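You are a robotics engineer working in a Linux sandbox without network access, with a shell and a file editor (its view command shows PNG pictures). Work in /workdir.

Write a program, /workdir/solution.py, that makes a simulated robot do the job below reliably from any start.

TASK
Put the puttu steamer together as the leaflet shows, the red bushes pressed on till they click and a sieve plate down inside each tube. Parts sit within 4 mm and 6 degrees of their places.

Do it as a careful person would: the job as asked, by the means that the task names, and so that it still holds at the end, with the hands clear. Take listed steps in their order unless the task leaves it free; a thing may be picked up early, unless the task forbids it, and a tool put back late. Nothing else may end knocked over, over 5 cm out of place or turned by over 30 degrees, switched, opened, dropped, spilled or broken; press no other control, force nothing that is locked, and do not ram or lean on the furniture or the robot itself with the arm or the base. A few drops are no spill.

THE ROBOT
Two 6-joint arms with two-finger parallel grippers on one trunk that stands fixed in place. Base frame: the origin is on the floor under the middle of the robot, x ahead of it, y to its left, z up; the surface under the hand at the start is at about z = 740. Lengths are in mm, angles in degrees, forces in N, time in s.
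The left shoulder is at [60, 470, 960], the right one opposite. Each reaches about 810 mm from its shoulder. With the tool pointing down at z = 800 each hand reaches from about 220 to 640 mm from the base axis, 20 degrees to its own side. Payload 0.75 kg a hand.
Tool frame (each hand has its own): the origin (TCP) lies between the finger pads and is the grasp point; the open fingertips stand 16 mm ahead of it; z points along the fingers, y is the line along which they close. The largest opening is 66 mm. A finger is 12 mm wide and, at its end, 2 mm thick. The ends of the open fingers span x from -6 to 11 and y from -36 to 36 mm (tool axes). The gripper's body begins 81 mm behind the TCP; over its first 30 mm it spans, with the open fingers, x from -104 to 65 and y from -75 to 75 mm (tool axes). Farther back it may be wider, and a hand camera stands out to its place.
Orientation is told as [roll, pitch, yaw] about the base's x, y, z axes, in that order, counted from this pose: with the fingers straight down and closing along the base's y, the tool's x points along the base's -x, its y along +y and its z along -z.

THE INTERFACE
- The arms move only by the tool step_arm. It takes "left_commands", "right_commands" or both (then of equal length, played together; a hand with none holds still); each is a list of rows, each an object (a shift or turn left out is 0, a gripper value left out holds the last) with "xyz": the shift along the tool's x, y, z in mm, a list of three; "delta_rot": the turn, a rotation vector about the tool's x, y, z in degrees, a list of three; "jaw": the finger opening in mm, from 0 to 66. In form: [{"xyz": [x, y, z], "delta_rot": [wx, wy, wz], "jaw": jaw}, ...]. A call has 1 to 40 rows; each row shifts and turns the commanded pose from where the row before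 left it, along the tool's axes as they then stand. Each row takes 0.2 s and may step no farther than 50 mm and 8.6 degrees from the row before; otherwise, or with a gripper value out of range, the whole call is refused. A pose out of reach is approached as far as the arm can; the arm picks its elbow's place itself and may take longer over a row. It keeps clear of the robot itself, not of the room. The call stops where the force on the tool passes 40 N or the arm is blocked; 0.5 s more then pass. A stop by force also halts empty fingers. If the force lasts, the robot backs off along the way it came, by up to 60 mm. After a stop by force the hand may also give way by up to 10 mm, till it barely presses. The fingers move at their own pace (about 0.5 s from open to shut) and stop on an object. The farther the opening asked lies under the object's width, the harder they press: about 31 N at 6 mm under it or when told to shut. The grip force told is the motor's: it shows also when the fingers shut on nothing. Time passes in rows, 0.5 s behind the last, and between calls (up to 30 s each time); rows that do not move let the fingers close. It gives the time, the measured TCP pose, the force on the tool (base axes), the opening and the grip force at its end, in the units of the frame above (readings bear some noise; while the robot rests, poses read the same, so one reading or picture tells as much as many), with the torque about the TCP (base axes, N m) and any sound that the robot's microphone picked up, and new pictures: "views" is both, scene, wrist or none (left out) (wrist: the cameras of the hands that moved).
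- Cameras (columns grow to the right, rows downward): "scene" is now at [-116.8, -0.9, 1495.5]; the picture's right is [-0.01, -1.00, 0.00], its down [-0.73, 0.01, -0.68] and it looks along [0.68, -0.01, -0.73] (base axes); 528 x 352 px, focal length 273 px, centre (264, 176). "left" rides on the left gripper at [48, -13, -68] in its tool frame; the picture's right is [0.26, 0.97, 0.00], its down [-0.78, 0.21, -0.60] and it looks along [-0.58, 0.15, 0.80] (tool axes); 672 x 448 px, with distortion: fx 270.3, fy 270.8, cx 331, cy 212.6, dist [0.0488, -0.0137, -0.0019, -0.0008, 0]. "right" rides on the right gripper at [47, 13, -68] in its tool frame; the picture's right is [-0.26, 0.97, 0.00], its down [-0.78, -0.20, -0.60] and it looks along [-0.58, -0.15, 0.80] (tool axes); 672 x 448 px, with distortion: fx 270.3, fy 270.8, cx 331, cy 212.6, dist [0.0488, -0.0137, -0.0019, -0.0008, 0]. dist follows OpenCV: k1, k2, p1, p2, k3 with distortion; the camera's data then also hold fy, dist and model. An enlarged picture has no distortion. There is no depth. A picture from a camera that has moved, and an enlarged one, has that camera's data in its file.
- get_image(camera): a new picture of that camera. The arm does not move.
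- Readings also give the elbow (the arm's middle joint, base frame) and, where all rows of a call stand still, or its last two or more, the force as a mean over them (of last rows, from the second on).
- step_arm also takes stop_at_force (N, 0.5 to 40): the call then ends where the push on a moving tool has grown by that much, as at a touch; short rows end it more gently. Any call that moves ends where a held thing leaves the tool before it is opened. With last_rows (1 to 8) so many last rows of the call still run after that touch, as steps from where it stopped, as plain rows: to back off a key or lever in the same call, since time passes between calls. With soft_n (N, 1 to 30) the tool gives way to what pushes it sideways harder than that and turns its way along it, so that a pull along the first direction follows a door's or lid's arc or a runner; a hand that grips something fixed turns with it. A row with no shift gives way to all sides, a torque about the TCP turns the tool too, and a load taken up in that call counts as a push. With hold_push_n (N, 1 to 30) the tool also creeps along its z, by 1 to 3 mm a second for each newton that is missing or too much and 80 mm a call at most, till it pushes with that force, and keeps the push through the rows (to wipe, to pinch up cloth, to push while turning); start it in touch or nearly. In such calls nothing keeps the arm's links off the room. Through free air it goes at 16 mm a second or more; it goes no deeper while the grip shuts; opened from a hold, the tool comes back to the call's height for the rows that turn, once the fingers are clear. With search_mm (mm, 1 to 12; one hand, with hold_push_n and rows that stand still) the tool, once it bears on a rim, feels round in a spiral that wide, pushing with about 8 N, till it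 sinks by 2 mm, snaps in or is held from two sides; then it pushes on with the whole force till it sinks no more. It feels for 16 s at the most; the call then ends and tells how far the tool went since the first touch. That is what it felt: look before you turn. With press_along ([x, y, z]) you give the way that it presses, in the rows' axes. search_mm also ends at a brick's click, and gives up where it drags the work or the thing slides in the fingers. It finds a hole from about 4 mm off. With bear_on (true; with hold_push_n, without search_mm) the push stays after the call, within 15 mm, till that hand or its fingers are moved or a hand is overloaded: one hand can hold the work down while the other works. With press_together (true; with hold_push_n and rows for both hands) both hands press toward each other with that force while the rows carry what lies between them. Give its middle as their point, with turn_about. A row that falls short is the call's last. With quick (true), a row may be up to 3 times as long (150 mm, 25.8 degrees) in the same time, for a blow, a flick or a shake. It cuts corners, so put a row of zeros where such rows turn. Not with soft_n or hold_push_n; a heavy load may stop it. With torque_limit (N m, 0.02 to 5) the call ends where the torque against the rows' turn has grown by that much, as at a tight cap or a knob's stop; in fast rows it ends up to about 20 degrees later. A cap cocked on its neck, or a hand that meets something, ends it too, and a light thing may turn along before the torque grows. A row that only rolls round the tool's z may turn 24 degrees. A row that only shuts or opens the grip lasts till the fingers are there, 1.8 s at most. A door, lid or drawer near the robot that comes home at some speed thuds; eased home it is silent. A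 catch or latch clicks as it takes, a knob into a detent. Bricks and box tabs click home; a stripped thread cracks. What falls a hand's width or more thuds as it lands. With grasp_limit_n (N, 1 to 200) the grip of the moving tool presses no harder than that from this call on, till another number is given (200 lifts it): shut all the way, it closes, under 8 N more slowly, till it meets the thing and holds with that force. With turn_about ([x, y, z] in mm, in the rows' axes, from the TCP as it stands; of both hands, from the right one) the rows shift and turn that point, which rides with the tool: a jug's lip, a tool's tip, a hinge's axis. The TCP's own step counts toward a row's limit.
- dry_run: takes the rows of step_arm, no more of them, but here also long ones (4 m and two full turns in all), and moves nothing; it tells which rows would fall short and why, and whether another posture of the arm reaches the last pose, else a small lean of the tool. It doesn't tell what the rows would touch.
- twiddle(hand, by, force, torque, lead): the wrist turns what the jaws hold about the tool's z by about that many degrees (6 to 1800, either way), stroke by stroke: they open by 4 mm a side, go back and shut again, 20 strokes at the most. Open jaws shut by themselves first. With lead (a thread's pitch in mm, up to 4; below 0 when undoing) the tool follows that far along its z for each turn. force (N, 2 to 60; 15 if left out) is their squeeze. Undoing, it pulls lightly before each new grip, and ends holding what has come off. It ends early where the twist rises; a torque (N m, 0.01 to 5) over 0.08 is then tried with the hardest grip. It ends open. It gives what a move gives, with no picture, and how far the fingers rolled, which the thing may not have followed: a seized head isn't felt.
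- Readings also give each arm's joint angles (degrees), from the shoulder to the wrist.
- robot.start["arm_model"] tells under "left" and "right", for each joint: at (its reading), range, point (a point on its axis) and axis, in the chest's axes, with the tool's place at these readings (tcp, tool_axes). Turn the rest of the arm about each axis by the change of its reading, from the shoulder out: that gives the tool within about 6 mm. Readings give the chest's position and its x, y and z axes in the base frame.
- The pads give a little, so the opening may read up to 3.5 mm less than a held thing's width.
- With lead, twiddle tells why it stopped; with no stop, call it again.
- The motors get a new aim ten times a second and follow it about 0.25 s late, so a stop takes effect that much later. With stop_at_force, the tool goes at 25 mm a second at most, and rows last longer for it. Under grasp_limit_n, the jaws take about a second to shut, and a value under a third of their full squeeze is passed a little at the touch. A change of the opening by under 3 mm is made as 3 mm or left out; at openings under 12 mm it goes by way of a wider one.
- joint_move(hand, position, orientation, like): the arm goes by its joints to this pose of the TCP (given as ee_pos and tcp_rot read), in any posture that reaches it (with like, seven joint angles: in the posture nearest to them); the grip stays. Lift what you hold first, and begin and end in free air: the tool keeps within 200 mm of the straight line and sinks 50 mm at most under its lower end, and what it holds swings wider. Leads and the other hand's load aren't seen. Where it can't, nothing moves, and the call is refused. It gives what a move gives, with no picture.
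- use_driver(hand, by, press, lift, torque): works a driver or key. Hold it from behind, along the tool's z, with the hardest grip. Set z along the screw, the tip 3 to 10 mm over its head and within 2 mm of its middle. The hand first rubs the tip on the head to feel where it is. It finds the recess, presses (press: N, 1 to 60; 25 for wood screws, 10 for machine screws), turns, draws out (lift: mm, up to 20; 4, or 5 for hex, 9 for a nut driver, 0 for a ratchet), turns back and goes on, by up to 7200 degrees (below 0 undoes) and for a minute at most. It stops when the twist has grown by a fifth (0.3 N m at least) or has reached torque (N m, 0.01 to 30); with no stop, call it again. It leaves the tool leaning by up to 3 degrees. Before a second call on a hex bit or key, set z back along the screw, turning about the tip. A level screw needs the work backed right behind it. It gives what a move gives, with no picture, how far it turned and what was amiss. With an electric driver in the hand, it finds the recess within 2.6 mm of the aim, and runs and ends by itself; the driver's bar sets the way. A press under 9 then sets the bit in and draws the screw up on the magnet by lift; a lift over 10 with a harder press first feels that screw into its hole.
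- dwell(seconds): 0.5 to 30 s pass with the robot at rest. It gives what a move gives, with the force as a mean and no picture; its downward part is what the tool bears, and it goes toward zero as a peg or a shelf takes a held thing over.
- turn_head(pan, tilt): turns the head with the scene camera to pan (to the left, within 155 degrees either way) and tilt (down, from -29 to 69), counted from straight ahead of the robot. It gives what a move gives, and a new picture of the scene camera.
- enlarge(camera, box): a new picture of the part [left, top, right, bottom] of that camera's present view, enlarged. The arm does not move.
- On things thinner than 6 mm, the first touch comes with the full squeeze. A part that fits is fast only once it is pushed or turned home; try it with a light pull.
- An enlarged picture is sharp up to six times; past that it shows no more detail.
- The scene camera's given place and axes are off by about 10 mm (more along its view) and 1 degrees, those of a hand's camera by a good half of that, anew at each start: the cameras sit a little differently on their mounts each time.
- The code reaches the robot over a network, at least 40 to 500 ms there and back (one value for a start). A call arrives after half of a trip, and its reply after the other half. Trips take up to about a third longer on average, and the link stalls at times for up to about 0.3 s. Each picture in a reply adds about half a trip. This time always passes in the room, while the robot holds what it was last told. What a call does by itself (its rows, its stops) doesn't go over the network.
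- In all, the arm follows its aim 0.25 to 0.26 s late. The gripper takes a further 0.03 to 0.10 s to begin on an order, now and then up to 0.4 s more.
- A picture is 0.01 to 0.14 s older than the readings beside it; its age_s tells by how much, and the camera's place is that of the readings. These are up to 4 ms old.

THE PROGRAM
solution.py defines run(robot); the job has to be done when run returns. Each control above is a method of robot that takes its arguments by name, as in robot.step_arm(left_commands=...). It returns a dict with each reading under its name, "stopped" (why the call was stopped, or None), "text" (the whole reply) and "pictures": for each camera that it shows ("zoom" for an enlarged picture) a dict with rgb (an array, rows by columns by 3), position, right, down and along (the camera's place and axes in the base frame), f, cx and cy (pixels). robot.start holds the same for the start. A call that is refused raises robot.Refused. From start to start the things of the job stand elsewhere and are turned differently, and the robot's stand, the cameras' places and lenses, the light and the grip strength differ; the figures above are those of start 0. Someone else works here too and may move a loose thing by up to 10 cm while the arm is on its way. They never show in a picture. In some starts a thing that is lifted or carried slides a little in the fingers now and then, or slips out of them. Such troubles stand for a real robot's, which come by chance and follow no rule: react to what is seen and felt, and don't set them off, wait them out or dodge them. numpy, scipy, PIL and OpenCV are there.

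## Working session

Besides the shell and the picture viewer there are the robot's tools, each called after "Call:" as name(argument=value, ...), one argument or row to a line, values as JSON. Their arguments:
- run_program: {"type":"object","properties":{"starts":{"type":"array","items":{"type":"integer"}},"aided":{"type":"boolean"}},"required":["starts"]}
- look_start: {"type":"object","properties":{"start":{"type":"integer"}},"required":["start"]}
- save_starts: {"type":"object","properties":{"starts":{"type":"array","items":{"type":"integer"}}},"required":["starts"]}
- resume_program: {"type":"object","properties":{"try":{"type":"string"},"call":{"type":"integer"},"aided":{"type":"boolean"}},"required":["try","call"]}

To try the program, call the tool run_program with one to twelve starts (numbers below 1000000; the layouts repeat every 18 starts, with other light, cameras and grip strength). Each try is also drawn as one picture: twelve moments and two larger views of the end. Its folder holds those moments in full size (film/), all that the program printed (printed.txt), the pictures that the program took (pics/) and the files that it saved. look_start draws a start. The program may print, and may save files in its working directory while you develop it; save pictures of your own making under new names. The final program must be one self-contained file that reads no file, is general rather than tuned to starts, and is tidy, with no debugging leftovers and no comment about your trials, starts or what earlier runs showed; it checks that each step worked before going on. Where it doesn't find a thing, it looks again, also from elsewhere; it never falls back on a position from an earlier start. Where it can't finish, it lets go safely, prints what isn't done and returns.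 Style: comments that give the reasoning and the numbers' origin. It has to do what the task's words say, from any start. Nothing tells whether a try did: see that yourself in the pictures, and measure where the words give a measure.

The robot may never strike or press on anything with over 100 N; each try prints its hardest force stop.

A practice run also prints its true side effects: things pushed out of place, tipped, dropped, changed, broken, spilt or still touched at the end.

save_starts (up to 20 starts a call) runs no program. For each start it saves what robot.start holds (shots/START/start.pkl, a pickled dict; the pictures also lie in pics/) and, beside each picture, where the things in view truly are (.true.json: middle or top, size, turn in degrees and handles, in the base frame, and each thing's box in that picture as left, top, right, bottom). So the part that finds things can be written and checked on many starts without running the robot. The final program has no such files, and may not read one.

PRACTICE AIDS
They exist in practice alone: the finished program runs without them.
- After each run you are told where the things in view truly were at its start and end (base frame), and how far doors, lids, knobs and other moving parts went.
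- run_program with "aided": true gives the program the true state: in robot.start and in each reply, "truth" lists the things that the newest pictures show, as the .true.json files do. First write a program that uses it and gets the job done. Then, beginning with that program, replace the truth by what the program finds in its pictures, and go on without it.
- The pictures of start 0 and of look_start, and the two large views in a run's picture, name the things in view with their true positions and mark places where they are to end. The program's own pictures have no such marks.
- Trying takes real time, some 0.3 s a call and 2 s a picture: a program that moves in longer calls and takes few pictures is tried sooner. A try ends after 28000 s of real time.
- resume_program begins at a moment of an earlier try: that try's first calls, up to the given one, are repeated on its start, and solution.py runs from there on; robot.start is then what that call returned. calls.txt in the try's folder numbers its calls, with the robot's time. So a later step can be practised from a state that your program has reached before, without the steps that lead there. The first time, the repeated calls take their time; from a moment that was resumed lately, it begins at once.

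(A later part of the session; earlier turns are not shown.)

```bash
cd /workdir/dev; cat src/10_base.py src/20_shapes.py src/30_view.py
```

```text
"""Puts the puttu steamer together in the leaflet's order: lid, bushes, tubes, sieves, caps.

The parts fit with under 2 mm of play, while the arms' readings are off by degrees. So the
program first calibrates arms and cameras on the parts themselves, by fitting the parts' known
edges to pictures, and keeps refining that fit. Before each fitting it measures the held part
and its seat in the same pictures, lowers the part in closed loop, and then checks the result.

Units are mm, degrees and N. A pose is a 4 x 4 matrix, in the base frame unless told otherwise.
"""
from collections import namedtuple
from contextlib import suppress
from functools import lru_cache
from itertools import product

import cv2
import numpy as np
from scipy.spatial.distance import cdist
from scipy.spatial.transform import Rotation


class Trouble(Exception):
    """A step did not work out; the caller draws back and tries anew."""


class Lost(Trouble):
    """What a step was to build on is not to be seen; the whole table needs a new look."""


# ------------------------------------------------------------------------------------ geometry

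X, Y, Z = np.eye(3)


def turn(vector):
    """Rotation matrix of a rotation vector in degrees."""
    return cv2.Rodrigues(np.radians(vector, dtype=float))[0]


def turn_vector(rotation):
    return Rotation.from_matrix(rotation).as_rotvec(degrees=True)


def pose(position=(0, 0, 0), rotation=None):
    matrix = np.eye(4)
    matrix[:3, 3] = position
    if rotation is not None:
        matrix[:3, :3] = rotation
    return matrix


def inverse(matrix):
    return pose(-matrix[:3, 3] @ matrix[:3, :3], matrix[:3, :3].T)


def raised(matrix, height):
    return pose(height * Z) @ matrix


def carry(matrix, points):
    """Points that are given in a pose's own frame, told in its parent's."""
    return points @ matrix[:3, :3].T + matrix[:3, 3]


def lean_of(matrix):
    """Angle between a pose's z axis and the vertical."""
    return np.degrees(np.arccos(np.clip(matrix[2, 2], -1, 1)))


def lies(place):
    """Whether a part at that place is on its side."""
    return lean_of(place) > 45


def bearing(vector):
    return np.degrees(np.arctan2(vector[1], vector[0]))


def wrap(angle):
    return (angle + 180) % 360 - 180


def unit(vectors):
    return vectors / (np.linalg.norm(vectors, axis=-1, keepdims=True) + 1e-12)


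# ----------------------------------------------------------------------------------- the robot

TABLE = 740.0
DECK_FRONT, DECK_TOP = 175.0, 833.0  # the plate that the arms stand on
SIDES = ("left", "right")
SHOULDERS = {"left": np.array([60.0, 470, 960]), "right": np.array([60.0, -470, 960])}
FINGERS_DOWN = np.diag([-1.0, 1, -1])
# From arm_model, with all joints at zero: each joint's axis, the link behind it and its range.
# The model's third joint is fixed and left out here.
AXES = (-Z, Y, Y, -Z, Y, -Z)
LINKS = (0 * Z, 59.5 * X + 300 * Z, 300 * Z, 0 * Z, 0 * Z, 199.75 * Z)
# The ranges are drawn in: off the stops, off the folded elbow that brings the hand to the shoulder,
# and off the stretched elbow and the straight wrist, where the joints move much for little way.
RANGES = np.array([(-164, 164), (-95, 66), (30, 147), (-150, 150), (14, 116), (-164, 164)])
STRETCH = 10  # how far they may be passed where nothing else reaches
OPEN = 66.0


def tool_at(position, yaw, tilt, lean=0.0):
    """Tool pose with the fingers tilted from straight down toward the bearing yaw."""
    return pose(position, turn(yaw * Z) @ turn(-tilt * Y) @ turn(lean * X) @ FINGERS_DOWN)


def angles_of(tool):
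    """Yaw, tilt and lean, as tool_at takes them."""
    return Rotation.from_matrix(tool[:3, :3] @ FINGERS_DOWN).as_euler("ZYX", True) * (1, -1, 1)


def read_tool(side, joints):
    """The tool pose that the robot reads at these joint readings."""
    matrix = pose(SHOULDERS[side])
    for axis, link, angle in zip(AXES, LINKS, joints):
        matrix = matrix @ pose(rotation=turn(angle * axis)) @ pose(link)
    return matrix


def read_joints(side, tool):
    """Inverse of read_tool, elbow up. Out of reach it gives the stretched arm."""
    wrist = carry(tool, -LINKS[5]) - SHOULDERS[side]
    upper, fore, span = np.linalg.norm([LINKS[1], LINKS[2], wrist], axis=1)
    cosines = np.array([upper**2 - fore**2, fore**2 - upper**2]) + span**2
    inner, outer = np.degrees(np.arccos(np.clip(cosines / (2 * span) / (upper, fore), -1, 1)))
    slope = bearing([wrist[2], np.hypot(*wrist[:2])])
    waist = -bearing(wrist)
    shoulder = slope - inner - bearing(LINKS[1][::-2])
    hand = (turn(-waist * Z) @ turn((slope + outer) * Y)).T @ tool[:3, :3]
    return np.array([waist, shoulder, slope + outer - shoulder, -bearing(hand[:, 2]),
                     lean_of(hand), -bearing(hand[2] * (-1, 1, 1))])


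def leeway(joints):
    """How far each joint is from the nearer end of its range. The shoulder's degrees count
    threefold: far parts need it so near its stop that it has little to spare."""
    return (np.ptp(RANGES, axis=1) / 2 - np.abs(joints - RANGES.mean(1))) * (1, 3, 1, 1, 1, 1)


def hand_balls(jaw):
    """Balls (x, y, z, radius) that fill the hand, in the tool frame. The sizes are those of the
    robot's description, and of the hand's outline in pictures from the side."""
    balls = []
    for z, radius in ((14.5, 1.5), (10, 2), (4, 3), (-4, 4.6), (-15, 6.6), (-30, 9.5),
                      (-48, 10.5), (-66, 10.5)):
        half = min(26, 4.5 + 0.44 * (16 - z)) - radius  # the fingers flare toward their roots
        balls += [(3.5 + x * half, y * (jaw / 2 + radius), z, radius)
                  for x, y in product((-1, -0.33, 0.33, 1), (-1, 1))]
    balls += [(x, y, -87, 14) for x, y in product((-16, 2, 20), range(-63, 64, 21))]  # rail
    balls += [(53, y, -81, 14) for y in (-15, 15)]  # hand camera
    balls += [(x, y, z, 18) for (x, z), y in product(((-89, -108), (-68, -117), (-45, -118)),
                                                     (-9, 9))]  # block across from the camera
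    balls += [(-10, 0, -113, 25), (0, 0, -150, 38), (0, 0, -180, 36), (0, 0, -205, 36)]  # wrist
    return np.array(balls)


def arm_balls(side, joints, tool, hand):
    """The hand's balls at that tool pose, and those of forearm and upper arm."""
    shoulder = SHOULDERS[side]
    elbow = shoulder + turn(-joints[0] * Z) @ turn(joints[1] * Y) @ LINKS[1]
    links = np.vstack([np.linspace(carry(tool, -LINKS[5]), elbow, 11),
                       np.linspace(elbow, shoulder, 8)])
    radii = np.r_[hand[:, 3], np.full(10, 33), np.full(9, 48)]
    return np.c_[np.vstack([carry(tool, hand[:, :3]), links]), radii]


# ----------------------------------------------------------------------------------- the parts
# Each part is told in its own frame: the origin in the middle of its foot, z up. The sizes were
# measured on close pictures. Only edges are listed that show in any light; the bare steel sides
# mirror the table and hardly show.

BRIGHT, WARM = 0, 1  # what changes across an edge: the brightness, or red against green and blue
# A circle; fall is the way (outward, upward) in which the cue falls across it. Some show only on
# the side that is NEAR the camera, or FAR from it.
NEAR, FAR = 1, -1
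Ring = namedtuple("Ring", "radius height cue fall side at", defaults=[0, (0, 0)])
# The two outlines of a cone from (radius, height) low to high; fall is +1 outward, -1 inward.
Flank = namedtuple("Flank", "low high cue fall")
Line = namedtuple("Line", "start end cue fall")
# patches: groups of edges that are sought as one. skins: (at, profile) of surfaces of revolution
# that hide things. bulk: (at, inner radius, outer radius, from height, to height) to keep off.
# The tall parts may topple when they slip. toppled: the patches that show then, when their steel
# mirrors the ceiling. rest: their pose then, from the table under their middle.
Shape = namedtuple("Shape", "name patches skins bulk yaws toppled rest",
                   defaults=[(), (), (0,), (), None])

MIDDLE = (0, 0)
NOZZLES = [tuple(46.9 * turn(angle * Z)[:2, 0]) for angle in (90, 210, 330)]

POT = Shape(
    "pot",
    [[Ring(83.3, 79.5, BRIGHT, (1, 0)), Ring(80.1, 79.5, BRIGHT, (-1, 0))]],
    [(MIDDLE, [(0, 0), (72, 0), (86, 14), (91, 35), (83, 79), (80.4, 79)])],
    [(MIDDLE, 0, 91, 0, 60), (MIDDLE, 80, 87, 60, 80)])
LID = Shape(
    "lid",
    [[Ring(85, 10.4, BRIGHT, (1, 0))],
     [Ring(8.5, 12, BRIGHT, (0, 1)), Ring(10.8, 40, BRIGHT, (-1, 0), FAR),
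      Flank((8.5, 12), (10.8, 40), BRIGHT, -1)]]
    + [[Ring(12.15, 27, BRIGHT, (-1, 0), at=at)] for at in NOZZLES],
    [(MIDDLE, [(84.5, 6), (84.5, 10.2), (8.2, 11.5), (10.5, 40), (0, 40)])]
    + [(at, [(14.5, 10.4), (14.5, 26), (0, 26)]) for at in NOZZLES],
    [(MIDDLE, 0, 85, 0, 12), (MIDDLE, 0, 11, 10, 44)] + [(at, 0, 15, 10, 27) for at in NOZZLES],
    range(0, 120, 4))
BUSH = Shape(
    "bush",
    [[Ring(24.2, 2.5, WARM, (1, 0)), Ring(24.3, 13.3, WARM, (1, 0), FAR),
      Ring(23.6, 13.2, BRIGHT, (1, 0), NEAR), Ring(14.9, 2.2, WARM, (-1, 0)),
      Ring(15.4, 14, BRIGHT, (-1, 0)), Flank((24.4, 1.5), (24.4, 12.8), WARM, 1)]],
    [(MIDDLE, [(15.6, 1.5), (24.1, 1.5), (24.1, 12.8), (22.2, 14.5), (16.8, 14.5), (15.6, 13.5),
               (15.6, 1.5)])],
    [(MIDDLE, 15, 24.5, 0, 15)])
TUBE = Shape(
    "tube",
    [[Ring(25.9, 124.3, BRIGHT, (-1, 0)), Ring(28.3, 124.3, BRIGHT, (1, 0))],
     [Ring(29, 55.4, BRIGHT, (0, 1), NEAR), Ring(27.9, 94.9, BRIGHT, (0, -1), NEAR),
      Flank((29, 55.4), (29, 94.8), BRIGHT, -1)],
     [Ring(19.6, 18, BRIGHT, (-1, 0))]],
    [(MIDDLE, [(27.5, 0), (27.5, 124), (26.4, 124), (26.4, 0)])],
    [(MIDDLE, 26, 28, 0, 125), (MIDDLE, 0, 29, 0, 95)],
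    toppled=[[Ring(29, 55.4, BRIGHT, (0, 1), NEAR), Ring(28.5, 94.9, BRIGHT, (0, -1), NEAR),
              Ring(28, 0, BRIGHT, (0, -1), NEAR), Ring(28, 0, WARM, (0, 1), NEAR),
              Ring(25.9, 124.3, BRIGHT, (-1, 0)), Ring(28, 125, BRIGHT, (0, 1), NEAR),
              Flank((28, 0), (28, 55), BRIGHT, 1), Flank((28, 95), (28, 125), BRIGHT, 1),
              Flank((28, 0), (28, 55), WARM, -1), Flank((29, 55), (29, 95), WARM, -1)]],
    rest=pose((-62, 0, 28.5), turn(90 * Y)))
SIEVE = Shape(
    "sieve",
    [[Ring(24.4, 2, WARM, (-1, 0))], [Ring(5.1, 113.4, BRIGHT, (1, 0), FAR)]],
    [(MIDDLE, [(23.7, 1.8), (2, 1.8), (2, 101), (6.2, 101), (6.2, 113), (0, 113)])],
    [(MIDDLE, 0, 24.2, 0, 2), (MIDDLE, 0, 6.5, 0, 114)],
    toppled=[[Flank((2.05, 2), (2.05, 101), WARM, -1), Ring(24.4, 1, WARM, (-1, 0)),
              Ring(24.4, 1, BRIGHT, (1, 0)), Flank((5.7, 101), (5.7, 114), WARM, -1),
              Ring(5.3, 113.6, BRIGHT, (0, 1), NEAR), Ring(5.3, 113.6, WARM, (0, -1), NEAR)]],
    rest=pose((-56, 0, 23.9), turn(99 * Y)))
CAP = Shape(
    "cap",
    [[Ring(27.1, 19.5, BRIGHT, (1, 0)), Ring(7.9, 22.5, BRIGHT, (0, 1)),
      Ring(9.9, 36.3, BRIGHT, (-1, 0), FAR), Flank((7.9, 22.5), (9.9, 36.3), BRIGHT, -1)]],
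    [(MIDDLE, [(31.5, 0), (31.5, 10), (26.8, 19.3), (7.6, 22.3), (9.6, 36.3), (0, 36.3)])],
    [(MIDDLE, 0, 32, 0, 21), (MIDDLE, 0, 10, 20, 40)])
# The leaflet's board, which leans back; its frame stands under the middle of its lower edge.
BOARD_WIDTH, BOARD_TOP, BOARD_DEPTH = 420.0, 135 * X + 265 * Z, 193.0
LEAFLET = Shape(
    "leaflet",
    [[Line(-BOARD_WIDTH / 2 * Y, BOARD_WIDTH / 2 * Y, BRIGHT, -X)]
     + [Line(side * BOARD_WIDTH / 2, side * BOARD_WIDTH / 2 + 0.4 * BOARD_TOP, BRIGHT, side)
        for side in (-Y, Y)]],
    yaws=range(-40, 41, 2))
# The parts and their numbers, as the leaflet shows them.
KIT = ((POT, 1), (LID, 1), (BUSH, 3), (TUBE, 3), (CAP, 3), (SIEVE, 3))


def size_of(shape):
    """A part's radius and height."""
    return np.max([(outer, top) for _, _, outer, _, top in shape.bulk], 0)


def axis_of(shape, place):
    """Points from the foot to the top of a part at that place."""
    return carry(place, np.linspace(0 * Z, size_of(shape)[1] * Z, 7))


def fingertips(jaw):
    """The outline of the fingers' ends as their own camera sees it, in the tool frame: front, tip
    and back, triangulated at several openings. The second figure counts from the pad outward."""
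    lines = (((8.05, 1.76, 16), (12.3, 10.07, -4), -X), ((8, 0.2, 16), (-0.5, 0.05, 15.65), -Z),
             ((-2, 0.17, 14), (-9.1, 2.12, -6), X))
    return Shape("fingertips", [
        [Line(*(np.array([start, end]) + jaw / 2 * Y) * (1, way, 1), BRIGHT, fall)
         for start, end, fall in lines] for way in (-1, 1)])


def edge_points(edge, eye, scale):
    """Points along an edge as seen from eye, some 4 px apart (scale is in px per mm), with their
    tangents and the way that the cue falls."""
    if isinstance(edge, Ring):
        angles = np.linspace(0, 2 * np.pi, int(np.clip(1.5 * edge.radius * scale, 24, 80)), False)
        out = np.outer(np.cos(angles), X) + np.outer(np.sin(angles), Y)
        out = out[edge.side * (out[:, :2] @ (eye[:2] - edge.at) - edge.radius) >= 0]
        return np.c_[edge.radius * out + (*edge.at, edge.height),
                     np.outer(out[:, 0], Y) - np.outer(out[:, 1], X),
                     edge.fall[0] * out + edge.fall[1] * Z]
    if isinstance(edge, Line):
        run = edge.end - edge.start
        count = int(np.clip(np.linalg.norm(run) * scale / 4, 3, 30))
        points = edge.start + np.outer(np.linspace(0.1, 0.9, count), run)
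        return np.c_[points, np.tile(np.r_[unit(run), edge.fall], (count, 1))]
    (r0, h0), (r1, h1) = edge.low, edge.high
    cosine = (r0 + (r1 - r0) / (h1 - h0) * (eye[2] - h0)) / np.hypot(*eye[:2])
    lines = [np.empty((0, 9))]
    for way in (-1, 1) if abs(cosine) < 0.9 else ():
        out = turn((bearing(eye) + way * np.degrees(np.arccos(cosine))) * Z)[:, 0]
        line = Line(r0 * out + h0 * Z, r1 * out + h1 * Z, edge.cue, edge.fall * out)
        lines.append(edge_points(line, eye, scale))
    return np.vstack(lines)


def behind_skins(shape, points, eye):
    """Which points the shape hides from eye; all in the shape's frame."""
    hidden = np.zeros(len(points), bool)
    length = np.linalg.norm(eye - points, axis=1, keepdims=True)
    ray = (eye - points) / length
    for at, profile in shape.skins:
        # Each piece of the profile is a cone; a flat one is given a tiny rise.
        start = points - (*at, 0)
        (r0, h0), (r1, h1) = np.transpose(profile[:-1]), np.transpose(profile[1:])
        h1 = h1 + 0.01 * (h0 == h1)
        slope = (r1 - r0) / (h1 - h0)
        radius, growth = r0 + slope * (start[:, 2:] - h0), slope * ray[:, 2:]
        a = (ray[:, :2] ** 2).sum(1, keepdims=True) - growth**2
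        b = (start[:, :2] * ray[:, :2]).sum(1, keepdims=True) - radius * growth
        c = (start[:, :2] ** 2).sum(1, keepdims=True) - radius**2
        with np.errstate(all="ignore"):
            for way in (-1, 1):
                along = (way * np.sqrt(b * b - a * c) - b) / a
                height = start[:, 2:] + along * ray[:, 2:]
                hidden |= ((along > 0.7) & (along < length)
                           & ((height - h0) * (height - h1) < 0)).any(1)
    return hidden


def behind_balls(balls, points, eye):
    """Which points the balls hide from eye."""
    length = np.linalg.norm(points - eye, axis=1, keepdims=True)
    centres = balls[:, :3] - eye
    along = ((points - eye) / length) @ centres.T
    nearest = np.clip(along, 0, length)
    return ((centres**2).sum(1) + nearest * (nearest - 2 * along) < balls[:, 3] ** 2).any(1)


# ------------------------------------------------------------------------------------ pictures

def camera_pose(picture):
    left, _, right = np.linalg.svd(np.transpose([picture[k] for k in ("right", "down", "along")]))
    return pose(picture["position"], left @ right)


class View:
    """A picture with its lens, and the state of the arms when it was taken."""

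    BINS = 16  # the directions of edges that are told apart
    # Steps of the two cues per px that count as a sure edge.
    FULL_STEP = (0.06, 0.025)

    def __init__(self, picture, camera, joints, jaws):
        self.camera, self.joints, self.jaws = camera, joints, jaws
        self.focal = np.array([picture["f"], picture.get("fy", picture["f"])])
        self.centre = np.array([picture["cx"], picture["cy"]]) - 0.5  # counted from pixel middles
        self.distortion = picture.get("dist")
        self.size = np.array(picture["rgb"].shape[1::-1])
        # Logarithms make both cues blind to exposure and colour cast; the 14 tames dark grain.
        smooth = cv2.GaussianBlur(picture["rgb"].astype(np.float32), (0, 0), 0.8)
        red, green, blue = np.log(smooth + 14).transpose(2, 0, 1)
        cues = np.dstack([(red + green + blue) / 3, red - (green + blue) / 2])
        self.cues = cues / np.float32(self.FULL_STEP)

    def project(self, points):
        """Pixels of points that are given in the camera's frame."""
        flat = points[..., :2] / np.maximum(points[..., 2:], 1)
        if self.distortion is not None:
            k1, k2, p1, p2, _ = self.distortion
            square = np.minimum((flat**2).sum(-1, keepdims=True), 2.6)  # beyond lies no picture
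            flat = (flat * (1 + k1 * square + k2 * square**2 + 2 * flat @ [[p2], [p1]])
                    + square * (p2, p1))
        return flat * self.focal + self.centre

    def inside(self, pixels):
        return ((pixels > 3) & (pixels < self.size - 4)).all(-1)

    @lru_cache(maxsize=2)
    def gradient(self, cue):
        return [cv2.Sobel(self.cues[..., cue], cv2.CV_32F, *order, scale=1 / 8)
                for order in ((1, 0), (0, 1))]

    @lru_cache(maxsize=4 * BINS)  # both cues of two views
    def edge_map(self, cue, direction):
        """For each pixel, how surely (0 to 255) within 2 px of it the cue rises that way."""
        dx, dy = self.gradient(cue)
        cos, sin = turn(direction * 360 / self.BINS * Z)[:2, 0].tolist()
        rise = dx * cos + dy * sin - 1.5 * np.abs(dy * cos - dx * sin)
        spread = cv2.dilate((np.clip(rise, 0, 1) * 255).astype(np.uint8), np.ones((3, 3)))
        return cv2.blur(spread, (3, 3))

    def edge_maps(self, edges):
        """The map that each of the edge points is to be sought in."""
        directions = np.round(bearing(edges.normal.T) * self.BINS / 360).astype(int) % self.BINS
        return [self.edge_map(*key) for key in zip(edges.cue.tolist(), directions.tolist())]

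    def shift_scores(self, edges, reach):
        """For each shift of the edges by up to reach px, how many of their points meet an edge."""
        size = 2 * reach + 1
        scores = np.zeros((size, size), np.float32)
        corners = np.round(edges.pixel).astype(int) - reach
        for edge_map, (u, v) in zip(self.edge_maps(edges), corners):
            window = edge_map[max(v, 0):v + size, max(u, 0):u + size]
            scores[max(-v, 0):, max(-u, 0):][:window.shape[0], :window.shape[1]] += window
        return scores / 255

    def nearest_edges(self, edges, reach):
        """How far along its normal each point's true edge lies, in px, and how sure that is."""
        steps = np.arange(-reach - 1, reach + 2)
        across = edges.normal[:, ::-1] * (1, -1)
        profile = 0
        for aside in (-1.5, 0, 1.5):
            at = ((edges.pixel + aside * across)[:, None]
                  + steps[:, None] * edges.normal[:, None]).astype(np.float32)
            profile += cv2.remap(self.cues, at, None, cv2.INTER_LINEAR,
                                 borderMode=cv2.BORDER_REPLICATE) / 3
        rows = np.arange(len(edges))
        profile = profile[rows, :, edges.cue]
        # Back from the logarithm, which would draw each edge toward its dark side.
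        light = np.exp(profile * self.FULL_STEP[BRIGHT])
        light /= light.mean(1, keepdims=True) * self.FULL_STEP[BRIGHT]
        profile = np.where(edges.cue[:, None] == BRIGHT, light, profile)
        rise = (profile[:, 2:] - profile[:, :-2]) / 2
        peaks = np.where((rise[:, 1:-1] >= rise[:, :-2]) & (rise[:, 1:-1] > rise[:, 2:]),
                         np.maximum(rise[:, 1:-1], 0), 0)
        best = (peaks * np.exp(-2 * (steps[2:-2] / reach) ** 2)).argmax(1)
        # A parabola through the peak and its neighbours gives the fraction of a pixel.
        before, peak, after = (rise[rows, best + k] for k in range(3))
        bend = np.minimum(before - 2 * peak + after, -1e-6)
        offset = steps[2:-2][best] + (before - after) / 2 / bend
        sure = np.clip(1.5 * peaks[rows, best] - 0.25, 0, 1)
        return np.where(sure > 0, offset, 0), sure


class Edges:
    """The edge points of a shape at a place, as a camera at eye would show them."""

    def __init__(self, shape, place, view, eye):
        to_camera = inverse(eye) @ place
        seen_from = inverse(to_camera)[:3, 3]
        scale = view.focal[0] / np.linalg.norm(seen_from - 40 * Z)
        patches = shape.toppled if shape.toppled and lies(place) else shape.patches
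        rows = [(edge_points(edge, seen_from, scale), edge.cue, number)
                for number, patch in enumerate(patches) for edge in patch]
        points, tangents, falls = np.split(np.vstack([row[0] for row in rows]), 3, axis=1)
        self.cue, self.patch = np.repeat([row[1:] for row in rows],
                                         [len(row[0]) for row in rows], axis=0).T
        self.point = carry(place, points)
        self.pixel = view.project(carry(to_camera, points))
        # slope[i] holds how point i's pixel changes with its place in the base frame.
        nudged = [view.project(carry(inverse(eye), self.point + 0.1 * axis)) for axis in (X, Y, Z)]
        self.slope = (np.stack(nudged, axis=2) - self.pixel[..., None]) / 0.1
        along, fall = (np.einsum("nij,nj->ni", self.slope, vectors @ place[:3, :3].T)
                       for vectors in (tangents, falls))
        normal = unit(along[:, ::-1] * (1, -1))
        self.normal = normal * -np.sign((normal * fall).sum(1, keepdims=True))  # the cue rises
        self.ahead = carry(to_camera, points)[:, 2] > 20

    def __len__(self):
        return len(self.point)

    def only(self, which):
        some = object.__new__(Edges)
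        some.__dict__ = {name: values[which] for name, values in vars(self).items()}
        return some

    def twist_slope(self):
        """How each pixel changes with a small shift and a small turn about the base's origin."""
        return np.concatenate([self.slope, np.cross(self.point[:, None], self.slope)], axis=2)
```

```bash
cd /workdir/dev; cat src/40_scene.py src/50_plan.py
```

```text
# -------------------------------------------------------------------- what is where, and how surely

class Frame:
    """A pose relative to a parent frame, perhaps through a joint, that is known only roughly.
    Its six errors (three shifts, three turns, in its own axes) are part of the scene's state."""

    round = False  # whether a turn about its z changes nothing

    def __init__(self, scene, parent, local, spread, joint=None):
        self.parent, self.local, self.joint = parent, local, joint
        self.errors = slice(6 * len(scene.frames), 6 * len(scene.frames) + 6)
        scene.frames.append(self)
        scene.covariance = np.pad(scene.covariance, (0, 6))
        scene.loosen(self, spread)

    def chain(self, joints=None):
        """The frames from the base to this one, each with its pose."""
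        chain = self.parent.chain(joints) if self.parent else []
        above = chain[-1][1] if chain else np.eye(4)
        if self.joint:
            side, number = self.joint
            above = above @ pose(rotation=turn(joints[side][number] * AXES[number]))
        return chain + [(self, above @ self.local)]

    def pose(self, joints=None):
        return self.chain(joints)[-1][1]

    def twists(self, joints, size):
        """How each error of the scene shifts this frame and turns it about the base's origin."""
        twists = np.zeros((6, size))
        for frame, place in self.chain(joints):
            twists[:, frame.errors] = twist_of(place)
        return twists


def twist_of(place):
    """Turns small shifts and turns in a pose's own axes into such about the base's origin."""
    axes = place[:3, :3]
    return np.block([[axes, np.radians(np.cross(place[:3, 3], axes.T).T)],
                     [np.zeros((3, 3)), np.radians(axes)]])


class Thing(Frame):
    """A part or the leaflet. Its parent is None on the table, a hand's grip, or what it sits on."""

    def __init__(self, scene, shape, place, spread):
        self.shape, self.squash = shape, np.eye(4)
        self.round = shape.name not in ("pot", "lid", "leaflet")
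        super().__init__(scene, None, place, spread)
        self.seat, self.clicked, self.home = None, False, False
        scene.things.append(self)


def on_table(shift, yaw):
    """The spread of something that stands flat."""
    return shift, shift, 0.2, 0.1, 0.1, yaw


class Sight(namedtuple("Sight", "due found")):
    """How many of a thing's edge points should have shown in some views, and how many did."""

    @property
    def share(self):
        return self.found / max(self.due, 15)

    @property
    def gone(self):
        """No more edges are found than a picture has there by chance."""
        return self.due >= 20 and self.share < 0.3


class Scene:
    """One joint estimate of the things' places and of the errors of the arms and cameras: a
    Kalman filter whose measurements are the things' edges in pictures."""

    # What one picture can tell about a thing at best, as the shapes are no more exact than that.
    SHAPE_SPREAD = np.array([0.2, 0.2, 0.3, 0.25, 0.25, 0.25])
    # The readings' errors as the robot's description gives them, laid on the frame before each
    # joint: some mm at the base and the fingers, degrees in the joints and most in the wrist.
    ARM_SPREADS = ((4, 4, 4, 0.1, 0.1, 1.5), (0, 0, 0, 0, 1.5, 0), (0.5, 0.5, 0.5, 0, 1.5, 0),
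                   (0.5, 0.5, 0.5, 0, 0, 4), (0, 0, 0, 0, 3, 0), (0, 0, 0, 0, 0, 4),
                   (0.5, 0.5, 1, 0, 0, 0))

    def __init__(self, head, mounts):
        self.frames, self.things, self.covariance = [], [], np.zeros((0, 0))
        self.wanted, self.known_table = KIT, None
        self.cameras = {"scene": Frame(self, None, head, (6, 6, 10, 1, 1, 1))}
        self.tools, self.grips = {}, {}
        for side in SIDES:
            frame = Frame(self, None, pose(SHOULDERS[side]), self.ARM_SPREADS[0])
            for number, link in enumerate(LINKS):
                frame = Frame(self, frame, pose(link), self.ARM_SPREADS[number + 1], (side, number))
            self.tools[side] = frame
            self.cameras[side] = Frame(self, frame, mounts[side], (4, 4, 7, 0.6, 0.6, 0.6))
            self.grips[side] = Frame(self, frame, np.eye(4), np.zeros(6))

    def loosen(self, frame, spread):
        """The frame may have moved by about so much."""
        if isinstance(frame, Thing) and frame.parent is None and lies(frame.local):
            spread = np.take(spread, (2, 1, 0, 5, 4, 3))  # its x has taken the place of its z
        self.covariance[frame.errors, frame.errors] += np.diag(
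            np.square(spread) * (1, 1, 1, 1, 1, not frame.round))

    def put(self, frame, parent, local, spread):
        """The frame is known anew, whatever was known of it before."""
        frame.parent, frame.local = parent, local
        self.covariance[frame.errors] = self.covariance[:, frame.errors] = 0
        self.loosen(frame, spread)

    def correct(self, errors):
        for frame in self.frames:
            error = errors[frame.errors]
            frame.local = frame.local @ pose(error[:3], turn(error[3:]))

    def of(self, shape):
        return [thing for thing in self.things if thing.shape is shape]

    def loose(self):
        return [thing for thing in self.on(None) if thing.shape is not LEAFLET]

    def seated(self):
        return [thing for thing in self.things if isinstance(thing.parent, Thing)]

    def on(self, thing):
        return [other for other in self.things if other.parent is thing]

    def forget(self, thing):
        """The thing is not where it was believed to be, and so neither is what sat on it."""
        self.things.remove(thing)
        for other in self.on(thing):
            self.forget(other)

    def missing(self):
        """The shapes of which some part is not known to be anywhere."""
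        return [shape for shape, count in self.wanted if len(self.of(shape)) < count]

    def robot_balls(self, side, joints, jaw):
        return arm_balls(side, joints[side], self.tools[side].pose(joints), hand_balls(jaw))

    def hidden(self, joints, jaws, eye, points):
        """Which points lie behind the things, the arms or the deck."""
        with np.errstate(all="ignore"):
            share = (DECK_FRONT + 2 - points[:, 0]) / (eye[0] - points[:, 0])
            hidden = (share > 0) & (share < 1) & (
                points[:, 2] + share * (eye[2] - points[:, 2]) < DECK_TOP + 2)
        for side in SIDES:
            balls = self.robot_balls(side, joints, jaws[side])
            balls[:, 3] = 1.1 * balls[:, 3] + 1  # to close the gaps between them
            outside = np.linalg.norm(balls[:, :3] - eye, axis=1) > balls[:, 3] + 4
            hidden |= behind_balls(balls[outside], points, eye)
        for thing in self.things:
            if thing.shape.skins:
                place = thing.pose(joints)
                radius, top = size_of(thing.shape)
                bound = np.r_[carry(place, top / 2 * Z), np.hypot(radius, top / 2)]
                near = ~hidden & behind_balls(bound[None], points, eye)
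                hidden[near] = behind_skins(thing.shape, carry(inverse(place), points[near]),
                                            carry(inverse(place), eye))
        return hidden

    def sights(self, views, fingers):
        """For each thing in each view: its visible edges, and how the errors move it there."""
        sights, size = [], len(self.covariance)
        for view in views:
            camera = self.cameras[view.camera]
            eye = camera.pose(view.joints)
            shown = []
            for thing in self.things:
                edges = Edges(thing.shape, thing.pose(view.joints) @ thing.squash, view, eye)
                if thing.shape is SIEVE and isinstance(thing.parent, Thing):
                    edges = edges.only(edges.cue == BRIGHT)  # its plate shows only on the table
                shown.append((thing, edges.only(edges.ahead & view.inside(edges.pixel))))
            hidden = self.hidden(view.joints, view.jaws, eye[:3, 3],
                                 np.vstack([edges.point for _, edges in shown]))
            masks = np.split(~hidden, np.cumsum([len(edges) for _, edges in shown]))
            shown = [(thing, edges.only(mask)) for (thing, edges), mask in zip(shown, masks)]
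            if fingers and view.camera in SIDES:
                tool = self.tools[view.camera]
                edges = Edges(fingertips(view.jaws[view.camera]), tool.pose(view.joints), view, eye)
                shown.append((tool, edges.only(view.inside(edges.pixel))))
            camera_twists = camera.twists(view.joints, size)
            sights += [(view, frame, edges, frame.twists(view.joints, size) - camera_twists)
                       for frame, edges in shown if len(edges) >= 10]
        return sights

    def match(self, views, fingers):
        """Brings the estimate within a pixel or two of the views, from as far off as its spread
        allows. Each patch is sought over its whole range; the patches are then taken one by one,
        each narrowing the range of the rest. Several are tried as the first."""
        slopes, maps, noises = [], [], []
        for view, _, edges, twists in self.sights(views, fingers):
            for number in np.unique(edges.patch):
                patch = edges.only(edges.patch == number)
                if len(patch) >= 10:
                    slope = patch.twist_slope().mean(0) @ twists
                    spread = np.sqrt(np.diag(slope @ self.covariance @ slope.T).max())
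                    found = view.shift_scores(patch, int(min(3.5 * spread + 3, 90)))
                    slopes.append(slope)
                    # About a third of a patch's points meet some edge by chance.
                    maps.append((found - 0.35 * len(patch)) * min(1, 50 / len(patch)))
                    # An arc or a line tells little along itself.
                    noises.append(np.linalg.inv(patch.normal.T @ patch.normal / len(patch)
                                                + 0.002 * np.eye(2)))
        if not maps:
            return
        gain = self.covariance @ np.vstack(slopes).T
        spreads = np.vstack(slopes) @ gain
        order = list(np.argsort([-scores.max() for scores in maps]))
        tries = [take_in_turn([first] + [n for n in order if n != first], maps, noises, spreads)
                 for first in order[:5]]
        self.correct(gain @ max(tries, key=lambda one: one[0])[1])

    def fit(self, views, search=True, fingers=False, since=None):
        """Takes the views into the estimate. Gives a Sight for each thing. With since, a state
        from snapshot, all that was learned after it is replaced by these views."""
        places, covariance = since or self.snapshot()
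        if search:
            self.match(views, fingers)
        size = len(covariance)
        for reach in (5, 4, 3, 2, 2):  # px, narrowing as the estimate settles
            weight, pull, counts = np.zeros((size, size)), np.zeros(size), {}
            for view, frame, edges, twists in self.sights(views, fingers):
                offset, sure = view.nearest_edges(edges, reach)
                counts[frame] = counts.get(frame, 0) + np.array(
                    [len(edges), (sure * (np.abs(offset) < 1)).sum()])
                slope = np.einsum("ni,nij->nj", edges.normal, edges.twist_slope())
                # Edges are good to half a pixel; those that lie far off belong to something else.
                weighted = slope.T * sure / (1 + (3 * offset / reach) ** 2) ** 2 / 0.5**2
                slack = twist_of(frame.pose(view.joints)) * self.SHAPE_SPREAD
                weighted = np.linalg.solve(np.eye(6) + weighted @ slope @ slack @ slack.T, weighted)
                weight += twists.T @ (weighted @ slope) @ twists
                pull += twists.T @ (weighted @ offset)
            # One step of an iterated Kalman filter, which counts from the estimate at the start.
            moves = np.array([inverse(old) @ frame.local
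                              for old, frame in zip(places, self.frames)])
            moved = np.c_[moves[:, :3, 3], turn_vector(moves[:, :3, :3])].ravel()
            after = np.linalg.solve(np.eye(size) + covariance @ weight, covariance)
            self.correct(after @ (pull + weight @ moved) - moved)
        self.covariance = (after + after.T) / 2
        return {thing: Sight(*counts.get(thing, (0, 0))) for thing in self.things}

    def snapshot(self):
        return [frame.local for frame in self.frames], self.covariance.copy()

    def restore(self, snapshot):
        places, covariance = snapshot
        self.covariance = covariance.copy()
        for frame, place in zip(self.frames, places):
            frame.local = place

    def fit_doubting(self, views, doubts):
        """As fit. But each doubt (frame, spread, thing) says that this frame may have jumped by so
        much; that is taken as true if clearly more of that thing's edges are then found."""
        start = self.snapshot()
        best, state = self.fit(views), self.snapshot()
        for frame, spread, thing in doubts:
            if best[thing].share < 0.7:
                self.restore(start)
                self.loosen(frame, spread)
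                sights = self.fit(views)
                if sights[thing].share > 0.4 and sights[thing].found > 1.3 * best[thing].found + 5:
                    debug("jumped", thing.shape.name, best[thing], sights[thing])
                    best, state = sights, self.snapshot()
        self.restore(state)
        return best

    def scan(self, view, shape, box, step, yaws=(0,), height=TABLE, rest=np.eye(4)):
        """Slides a shape over a box (x from, x to, y from, y to) of the table. Gives the best
        places as (share of its edges found, pose), the best first."""
        eye = self.cameras[view.camera].pose(view.joints)
        to_camera, found = inverse(eye), []
        # Over a block of 12 x 12 steps the same edges show, and run the same way.
        offsets = np.array(list(product(np.arange(-5.5, 6) * step, repeat=2))) @ [X, Y]
        blocks = [np.arange(low + 6 * step, high + 6 * step, 12 * step)
                  for low, high in (box[:2], box[2:])]
        for x, y, yaw in product(*blocks, yaws):
            place = pose((x, y, height), turn(yaw * Z)) @ rest
            edges = Edges(shape, place, view, eye)
            edges = edges.only(~behind_skins(shape, carry(inverse(place), edges.point),
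                                             carry(inverse(place), eye[:3, 3])))
            if not (edges.ahead.all() and view.inside(edges.pixel).any()):
                continue
            pixels = view.project(carry(to_camera, edges.point)[:, None] + offsets @ eye[:3, :3])
            pixels = np.clip(pixels + 0.5, 0, view.size - 1).astype(int)
            shares = np.mean([edge_map[at[:, 1], at[:, 0]]
                              for edge_map, at in zip(view.edge_maps(edges), pixels)], axis=0) / 255
            found.append((shares.max(), pose(offsets[shares.argmax()]) @ place))
        return sorted(found, key=lambda one: -one[0])


def take_in_turn(order, maps, noises, spreads):
    """Gives each patch in turn its likeliest shift, given those before it. Returns the total
    evidence, and weights w such that spreads @ w are the shifts that all patches then have."""
    total, taken, shifts = 0, [], []
    expected, left = np.zeros(len(spreads)), spreads.copy()
    noise = np.zeros_like(spreads)
    for number in order:
        rows = [2 * number, 2 * number + 1]
        noise[np.ix_(rows, rows)] = noises[number]
        spread = left[np.ix_(rows, rows)] + noises[number]
        (a, b), (_, c) = sharpness = np.linalg.inv(spread)
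        steps = np.arange(len(maps[number])) - len(maps[number]) // 2
        du, dv = steps - expected[rows[0]], steps[:, None] - expected[rows[1]]
        evidence = maps[number] - (a * du**2 + 2 * b * du * dv + c * dv**2) / 2
        v, u = np.unravel_index(evidence.argmax(), evidence.shape)
        # The wider the range, the likelier a match by chance.
        worth = evidence[v, u] - np.log(np.linalg.det(spread) / np.linalg.det(noises[number])) / 2
        if worth > 0:
            gain = left[:, rows] @ sharpness
            expected += gain @ (steps[[u, v]] - expected[rows])
            left -= gain @ left[rows]
            total, taken, shifts = total + worth, taken + rows, shifts + list(steps[[u, v]])
    weights = np.zeros(len(spreads))
    weights[taken] = np.linalg.solve((spreads + noise)[np.ix_(taken, taken)], shifts)
    return total, weights


# ------------------------------------------------------------------------------- keeping clear

class Obstacles:
    """All that one arm has to keep off, as upright hollow cylinders, boxes and balls."""

    def __init__(self, scene, joints, jaws, side, without=()):
        # (pose, inner radius, outer radius, from height, to height): the arms' bases.
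        rings = [(pose((x, y, 0)), 0, 70, DECK_TOP, 990) for x, y, _ in SHOULDERS.values()]
        # (pose, low corner, high corner): the deck, the table, the trunk and the wall to the right.
        # While a part is missing, it may stand anywhere on the table.
        floor = TABLE + max([size_of(shape)[1] for shape in scene.missing()], default=0)
        boxes = [(np.eye(4), (-400, -650, DECK_TOP - 60), (DECK_FRONT, 650, DECK_TOP)),
                 (np.eye(4), (0, -2000, 0), (2000, 2000, floor)),
                 (np.eye(4), (-400, -280, 0), (20, 280, 2000)),
                 (np.eye(4), (0, -2000, 0), (2000, -650, 2000))]
        for thing in scene.things:
            if thing in without:
                continue
            place = thing.pose(joints)
            rings += [(place @ pose((*at, 0)), *sizes) for at, *sizes in thing.shape.bulk]
            if thing.shape is LEAFLET:
                board = place @ pose(rotation=turn(bearing(BOARD_TOP[::-2]) * Y))
                half, length = BOARD_WIDTH / 2 + 5, np.linalg.norm(BOARD_TOP)
                x, _, z = BOARD_TOP / 2  # its prop stands behind and under its middle
                boxes += [(board, (-5, -half, 0), (60, half, length + 5)),
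                          (place, (x, -half, 0), (BOARD_DEPTH, half, z))]
        self.ring_frames, self.box_frames = (np.array([inverse(one[0]) for one in group])
                                             for group in (rings, boxes))
        inner, outer, low, high = np.transpose([ring[1:] for ring in rings])
        inner = np.where(inner > 0, inner, -outer)
        self.ring_low, self.ring_high = np.c_[inner, low][:, None], np.c_[outer, high][:, None]
        self.box_low, self.box_high = (np.array([box[n] for box in boxes])[:, None] for n in (1, 2))
        self.loose_top = max([floor] + [TABLE + size_of(thing.shape)[1] for thing in scene.loose()])
        self.count = len(boxes) + len(rings) + 1
        other = other_side(side)
        self.other_arm = scene.robot_balls(other, joints, jaws[other])

    def gaps(self, balls):
        """The gap between the balls and each obstacle: the deck's first, the other arm's last."""
        in_rings, in_boxes = (
            balls[:, :3] @ frames[:, :3, :3].transpose(0, 2, 1) + frames[:, None, :3, 3]
            for frames in (self.ring_frames, self.box_frames))
        in_rings = np.dstack([np.hypot(in_rings[..., 0], in_rings[..., 1]), in_rings[..., 2]])
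        gaps = []
        for points, low, high in ((in_boxes, self.box_low, self.box_high),
                                  (in_rings, self.ring_low, self.ring_high)):
            beyond = np.maximum(low - points, points - high)
            distance = np.linalg.norm(np.maximum(beyond, 0), axis=2) + np.minimum(beyond.max(2), 0)
            gaps.append((distance - balls[:, 3]).min(1))
        between = cdist(balls[:, :3], self.other_arm[:, :3]) - balls[:, 3:] - self.other_arm[:, 3]
        return np.r_[gaps[0], gaps[1], between.min() - 20]  # the robot wants room between its arms


def other_side(side):
    return SIDES[side == "left"]


def outline_balls(shape):
    """Small balls on the outside of a part, in its own frame."""
    return np.array([(*(at + outer * turn(angle * Z)[:2, 0]), height, 1)
                     for at, _, outer, low, high in shape.bulk
                     for angle in np.linspace(0, 360, int(6 + outer / 3), False)
                     for height in np.linspace(low, high, int(2 + (high - low) / 50))])


class Planner:
    """Finds the ways of one arm, with the given opening and load, among the obstacles."""

    def __init__(self, arm, obstacles, jaw, load=None):
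        self.arm, self.obstacles = arm, obstacles
        self.hand = hand_balls(jaw) if load is None else np.vstack([hand_balls(jaw), load])

    def gaps(self, tool, slack=0):
        """The gaps at a tool pose, or None if the joints would pass their ranges plus slack."""
        joints = self.arm.joints_for(tool)
        if leeway(joints).min() < -slack:
            return None
        side = self.arm.side
        gaps = self.obstacles.gaps(arm_balls(side, joints, tool, self.hand)[:-8])  # to the elbow
        if gaps[0] < 60:
            # The robot itself keeps up to 10 mm off its deck, and goes by its readings for that.
            as_read = arm_balls(side, joints, read_tool(side, joints), self.hand)[:-8]
            gaps[0] = min(gaps[0], self.obstacles.gaps(as_read)[0] - 10)
        return gaps

    def gaps_over(self, tool, heights):
        """The least gaps at these heights over a tool pose, or None if one is out of range."""
        gaps = []
        for height in heights:
            gaps.append(self.gaps(raised(tool, height), STRETCH))
            if gaps[-1] is None:
                return None
        return np.min(gaps, axis=0)

    def margins(self, margin):
        """That margin to all but the deck, to which the gap has one already."""
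        return np.r_[8, np.full(self.obstacles.count - 1, margin)]

    def clear(self, tool, margin, slack=0):
        gaps = self.gaps(tool, slack)
        return gaps is not None and (gaps >= margin).all()

    def polar(self, tool):
        """Reach, bearing, height and the tool's angles, about the shoulder. Straight lines in
        these terms are the arm's natural arcs, and keep a held part upright."""
        offset = tool[:3, 3] - SHOULDERS[self.arm.side]
        yaw, tilt, lean = angles_of(tool)
        return np.array([np.hypot(*offset[:2]), bearing(offset), tool[2, 3],
                         wrap(yaw - bearing(offset)), tilt, lean])

    def leg(self, start, end):
        """Tool poses from start to end, both polar, at most 28 mm and 7 degrees apart."""
        reach, swing, rise, yaw, tilt, lean = end - start
        length = np.linalg.norm([reach, np.radians(swing) * max(start[0], end[0]), rise])
        count = int(max(length / 28, np.linalg.norm([swing + yaw, tilt, lean]) / 7)) + 1
        shoulder = SHOULDERS[self.arm.side] * (1, 1, 0)
        return [tool_at(shoulder + turn(swing * Z) @ (reach, 0, height), swing + yaw, tilt, lean)
                for reach, swing, height, yaw, tilt, lean in np.linspace(start, end, count + 1)[1:]]

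    def way(self, start, goal, margin):
        """Tool poses from start to goal that keep margin, or as much as the ends have; or None."""
        ends = [self.gaps(start, slack=180), self.gaps(goal, STRETCH)]
        if ends[1] is None:
            return None
        margins = np.minimum(margin, np.min(ends, axis=0) - 1)
        first, last = self.polar(start), self.polar(goal)
        # Loose parts may have been moved unseen, so a way that passes over them all is best.
        hang = np.max([self.hand[:, 3] - self.hand[:, :3] @ end[2, :3] for end in (start, goal)])
        for stops in self.detours(first, last, self.obstacles.loose_top + hang + 25):
            stops = [first, *stops, last]
            tools = [tool for a, b in zip(stops, stops[1:]) for tool in self.leg(a, b)]
            # Every fourth pose first: most ways that fail, fail over a stretch.
            if all(self.clear(tool, margins, STRETCH)
                   for n in (2, 0, 1, 3) for tool in tools[n::4]):
                return tools
        return None

    @staticmethod
    def detours(first, last, cruise):
        """The stops of one way after another, the best first: straight if that is high enough,
        then up and across, drawn in where the arm is far out, and at last by random stops."""
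        low = min(first[2], last[2])
        if low > cruise or np.abs(first - last)[:2].max() < 3:
            yield []
        heights = sorted(np.arange(low + 15, 1230, 30), key=lambda z: (z < cruise, abs(z - cruise)))
        for height, nearer in product(heights, (0, 50, 120)):
            yield [np.r_[end[0] - nearer * (end[0] > 400), end[1], max(end[2], height), end[3:]]
                   for end in (first, last)]
        yield []
        random = np.random.default_rng(0)
        for _ in range(300):
            yield [first + share * (last - first) + random.normal((-20, 0, 70, 0, 0, 0),
                                                                  (70, 12, 60, 15, 0, 0))
                   for share in np.sort(random.uniform(-0.2, 1.2, 2)).clip(0, 1)]
```

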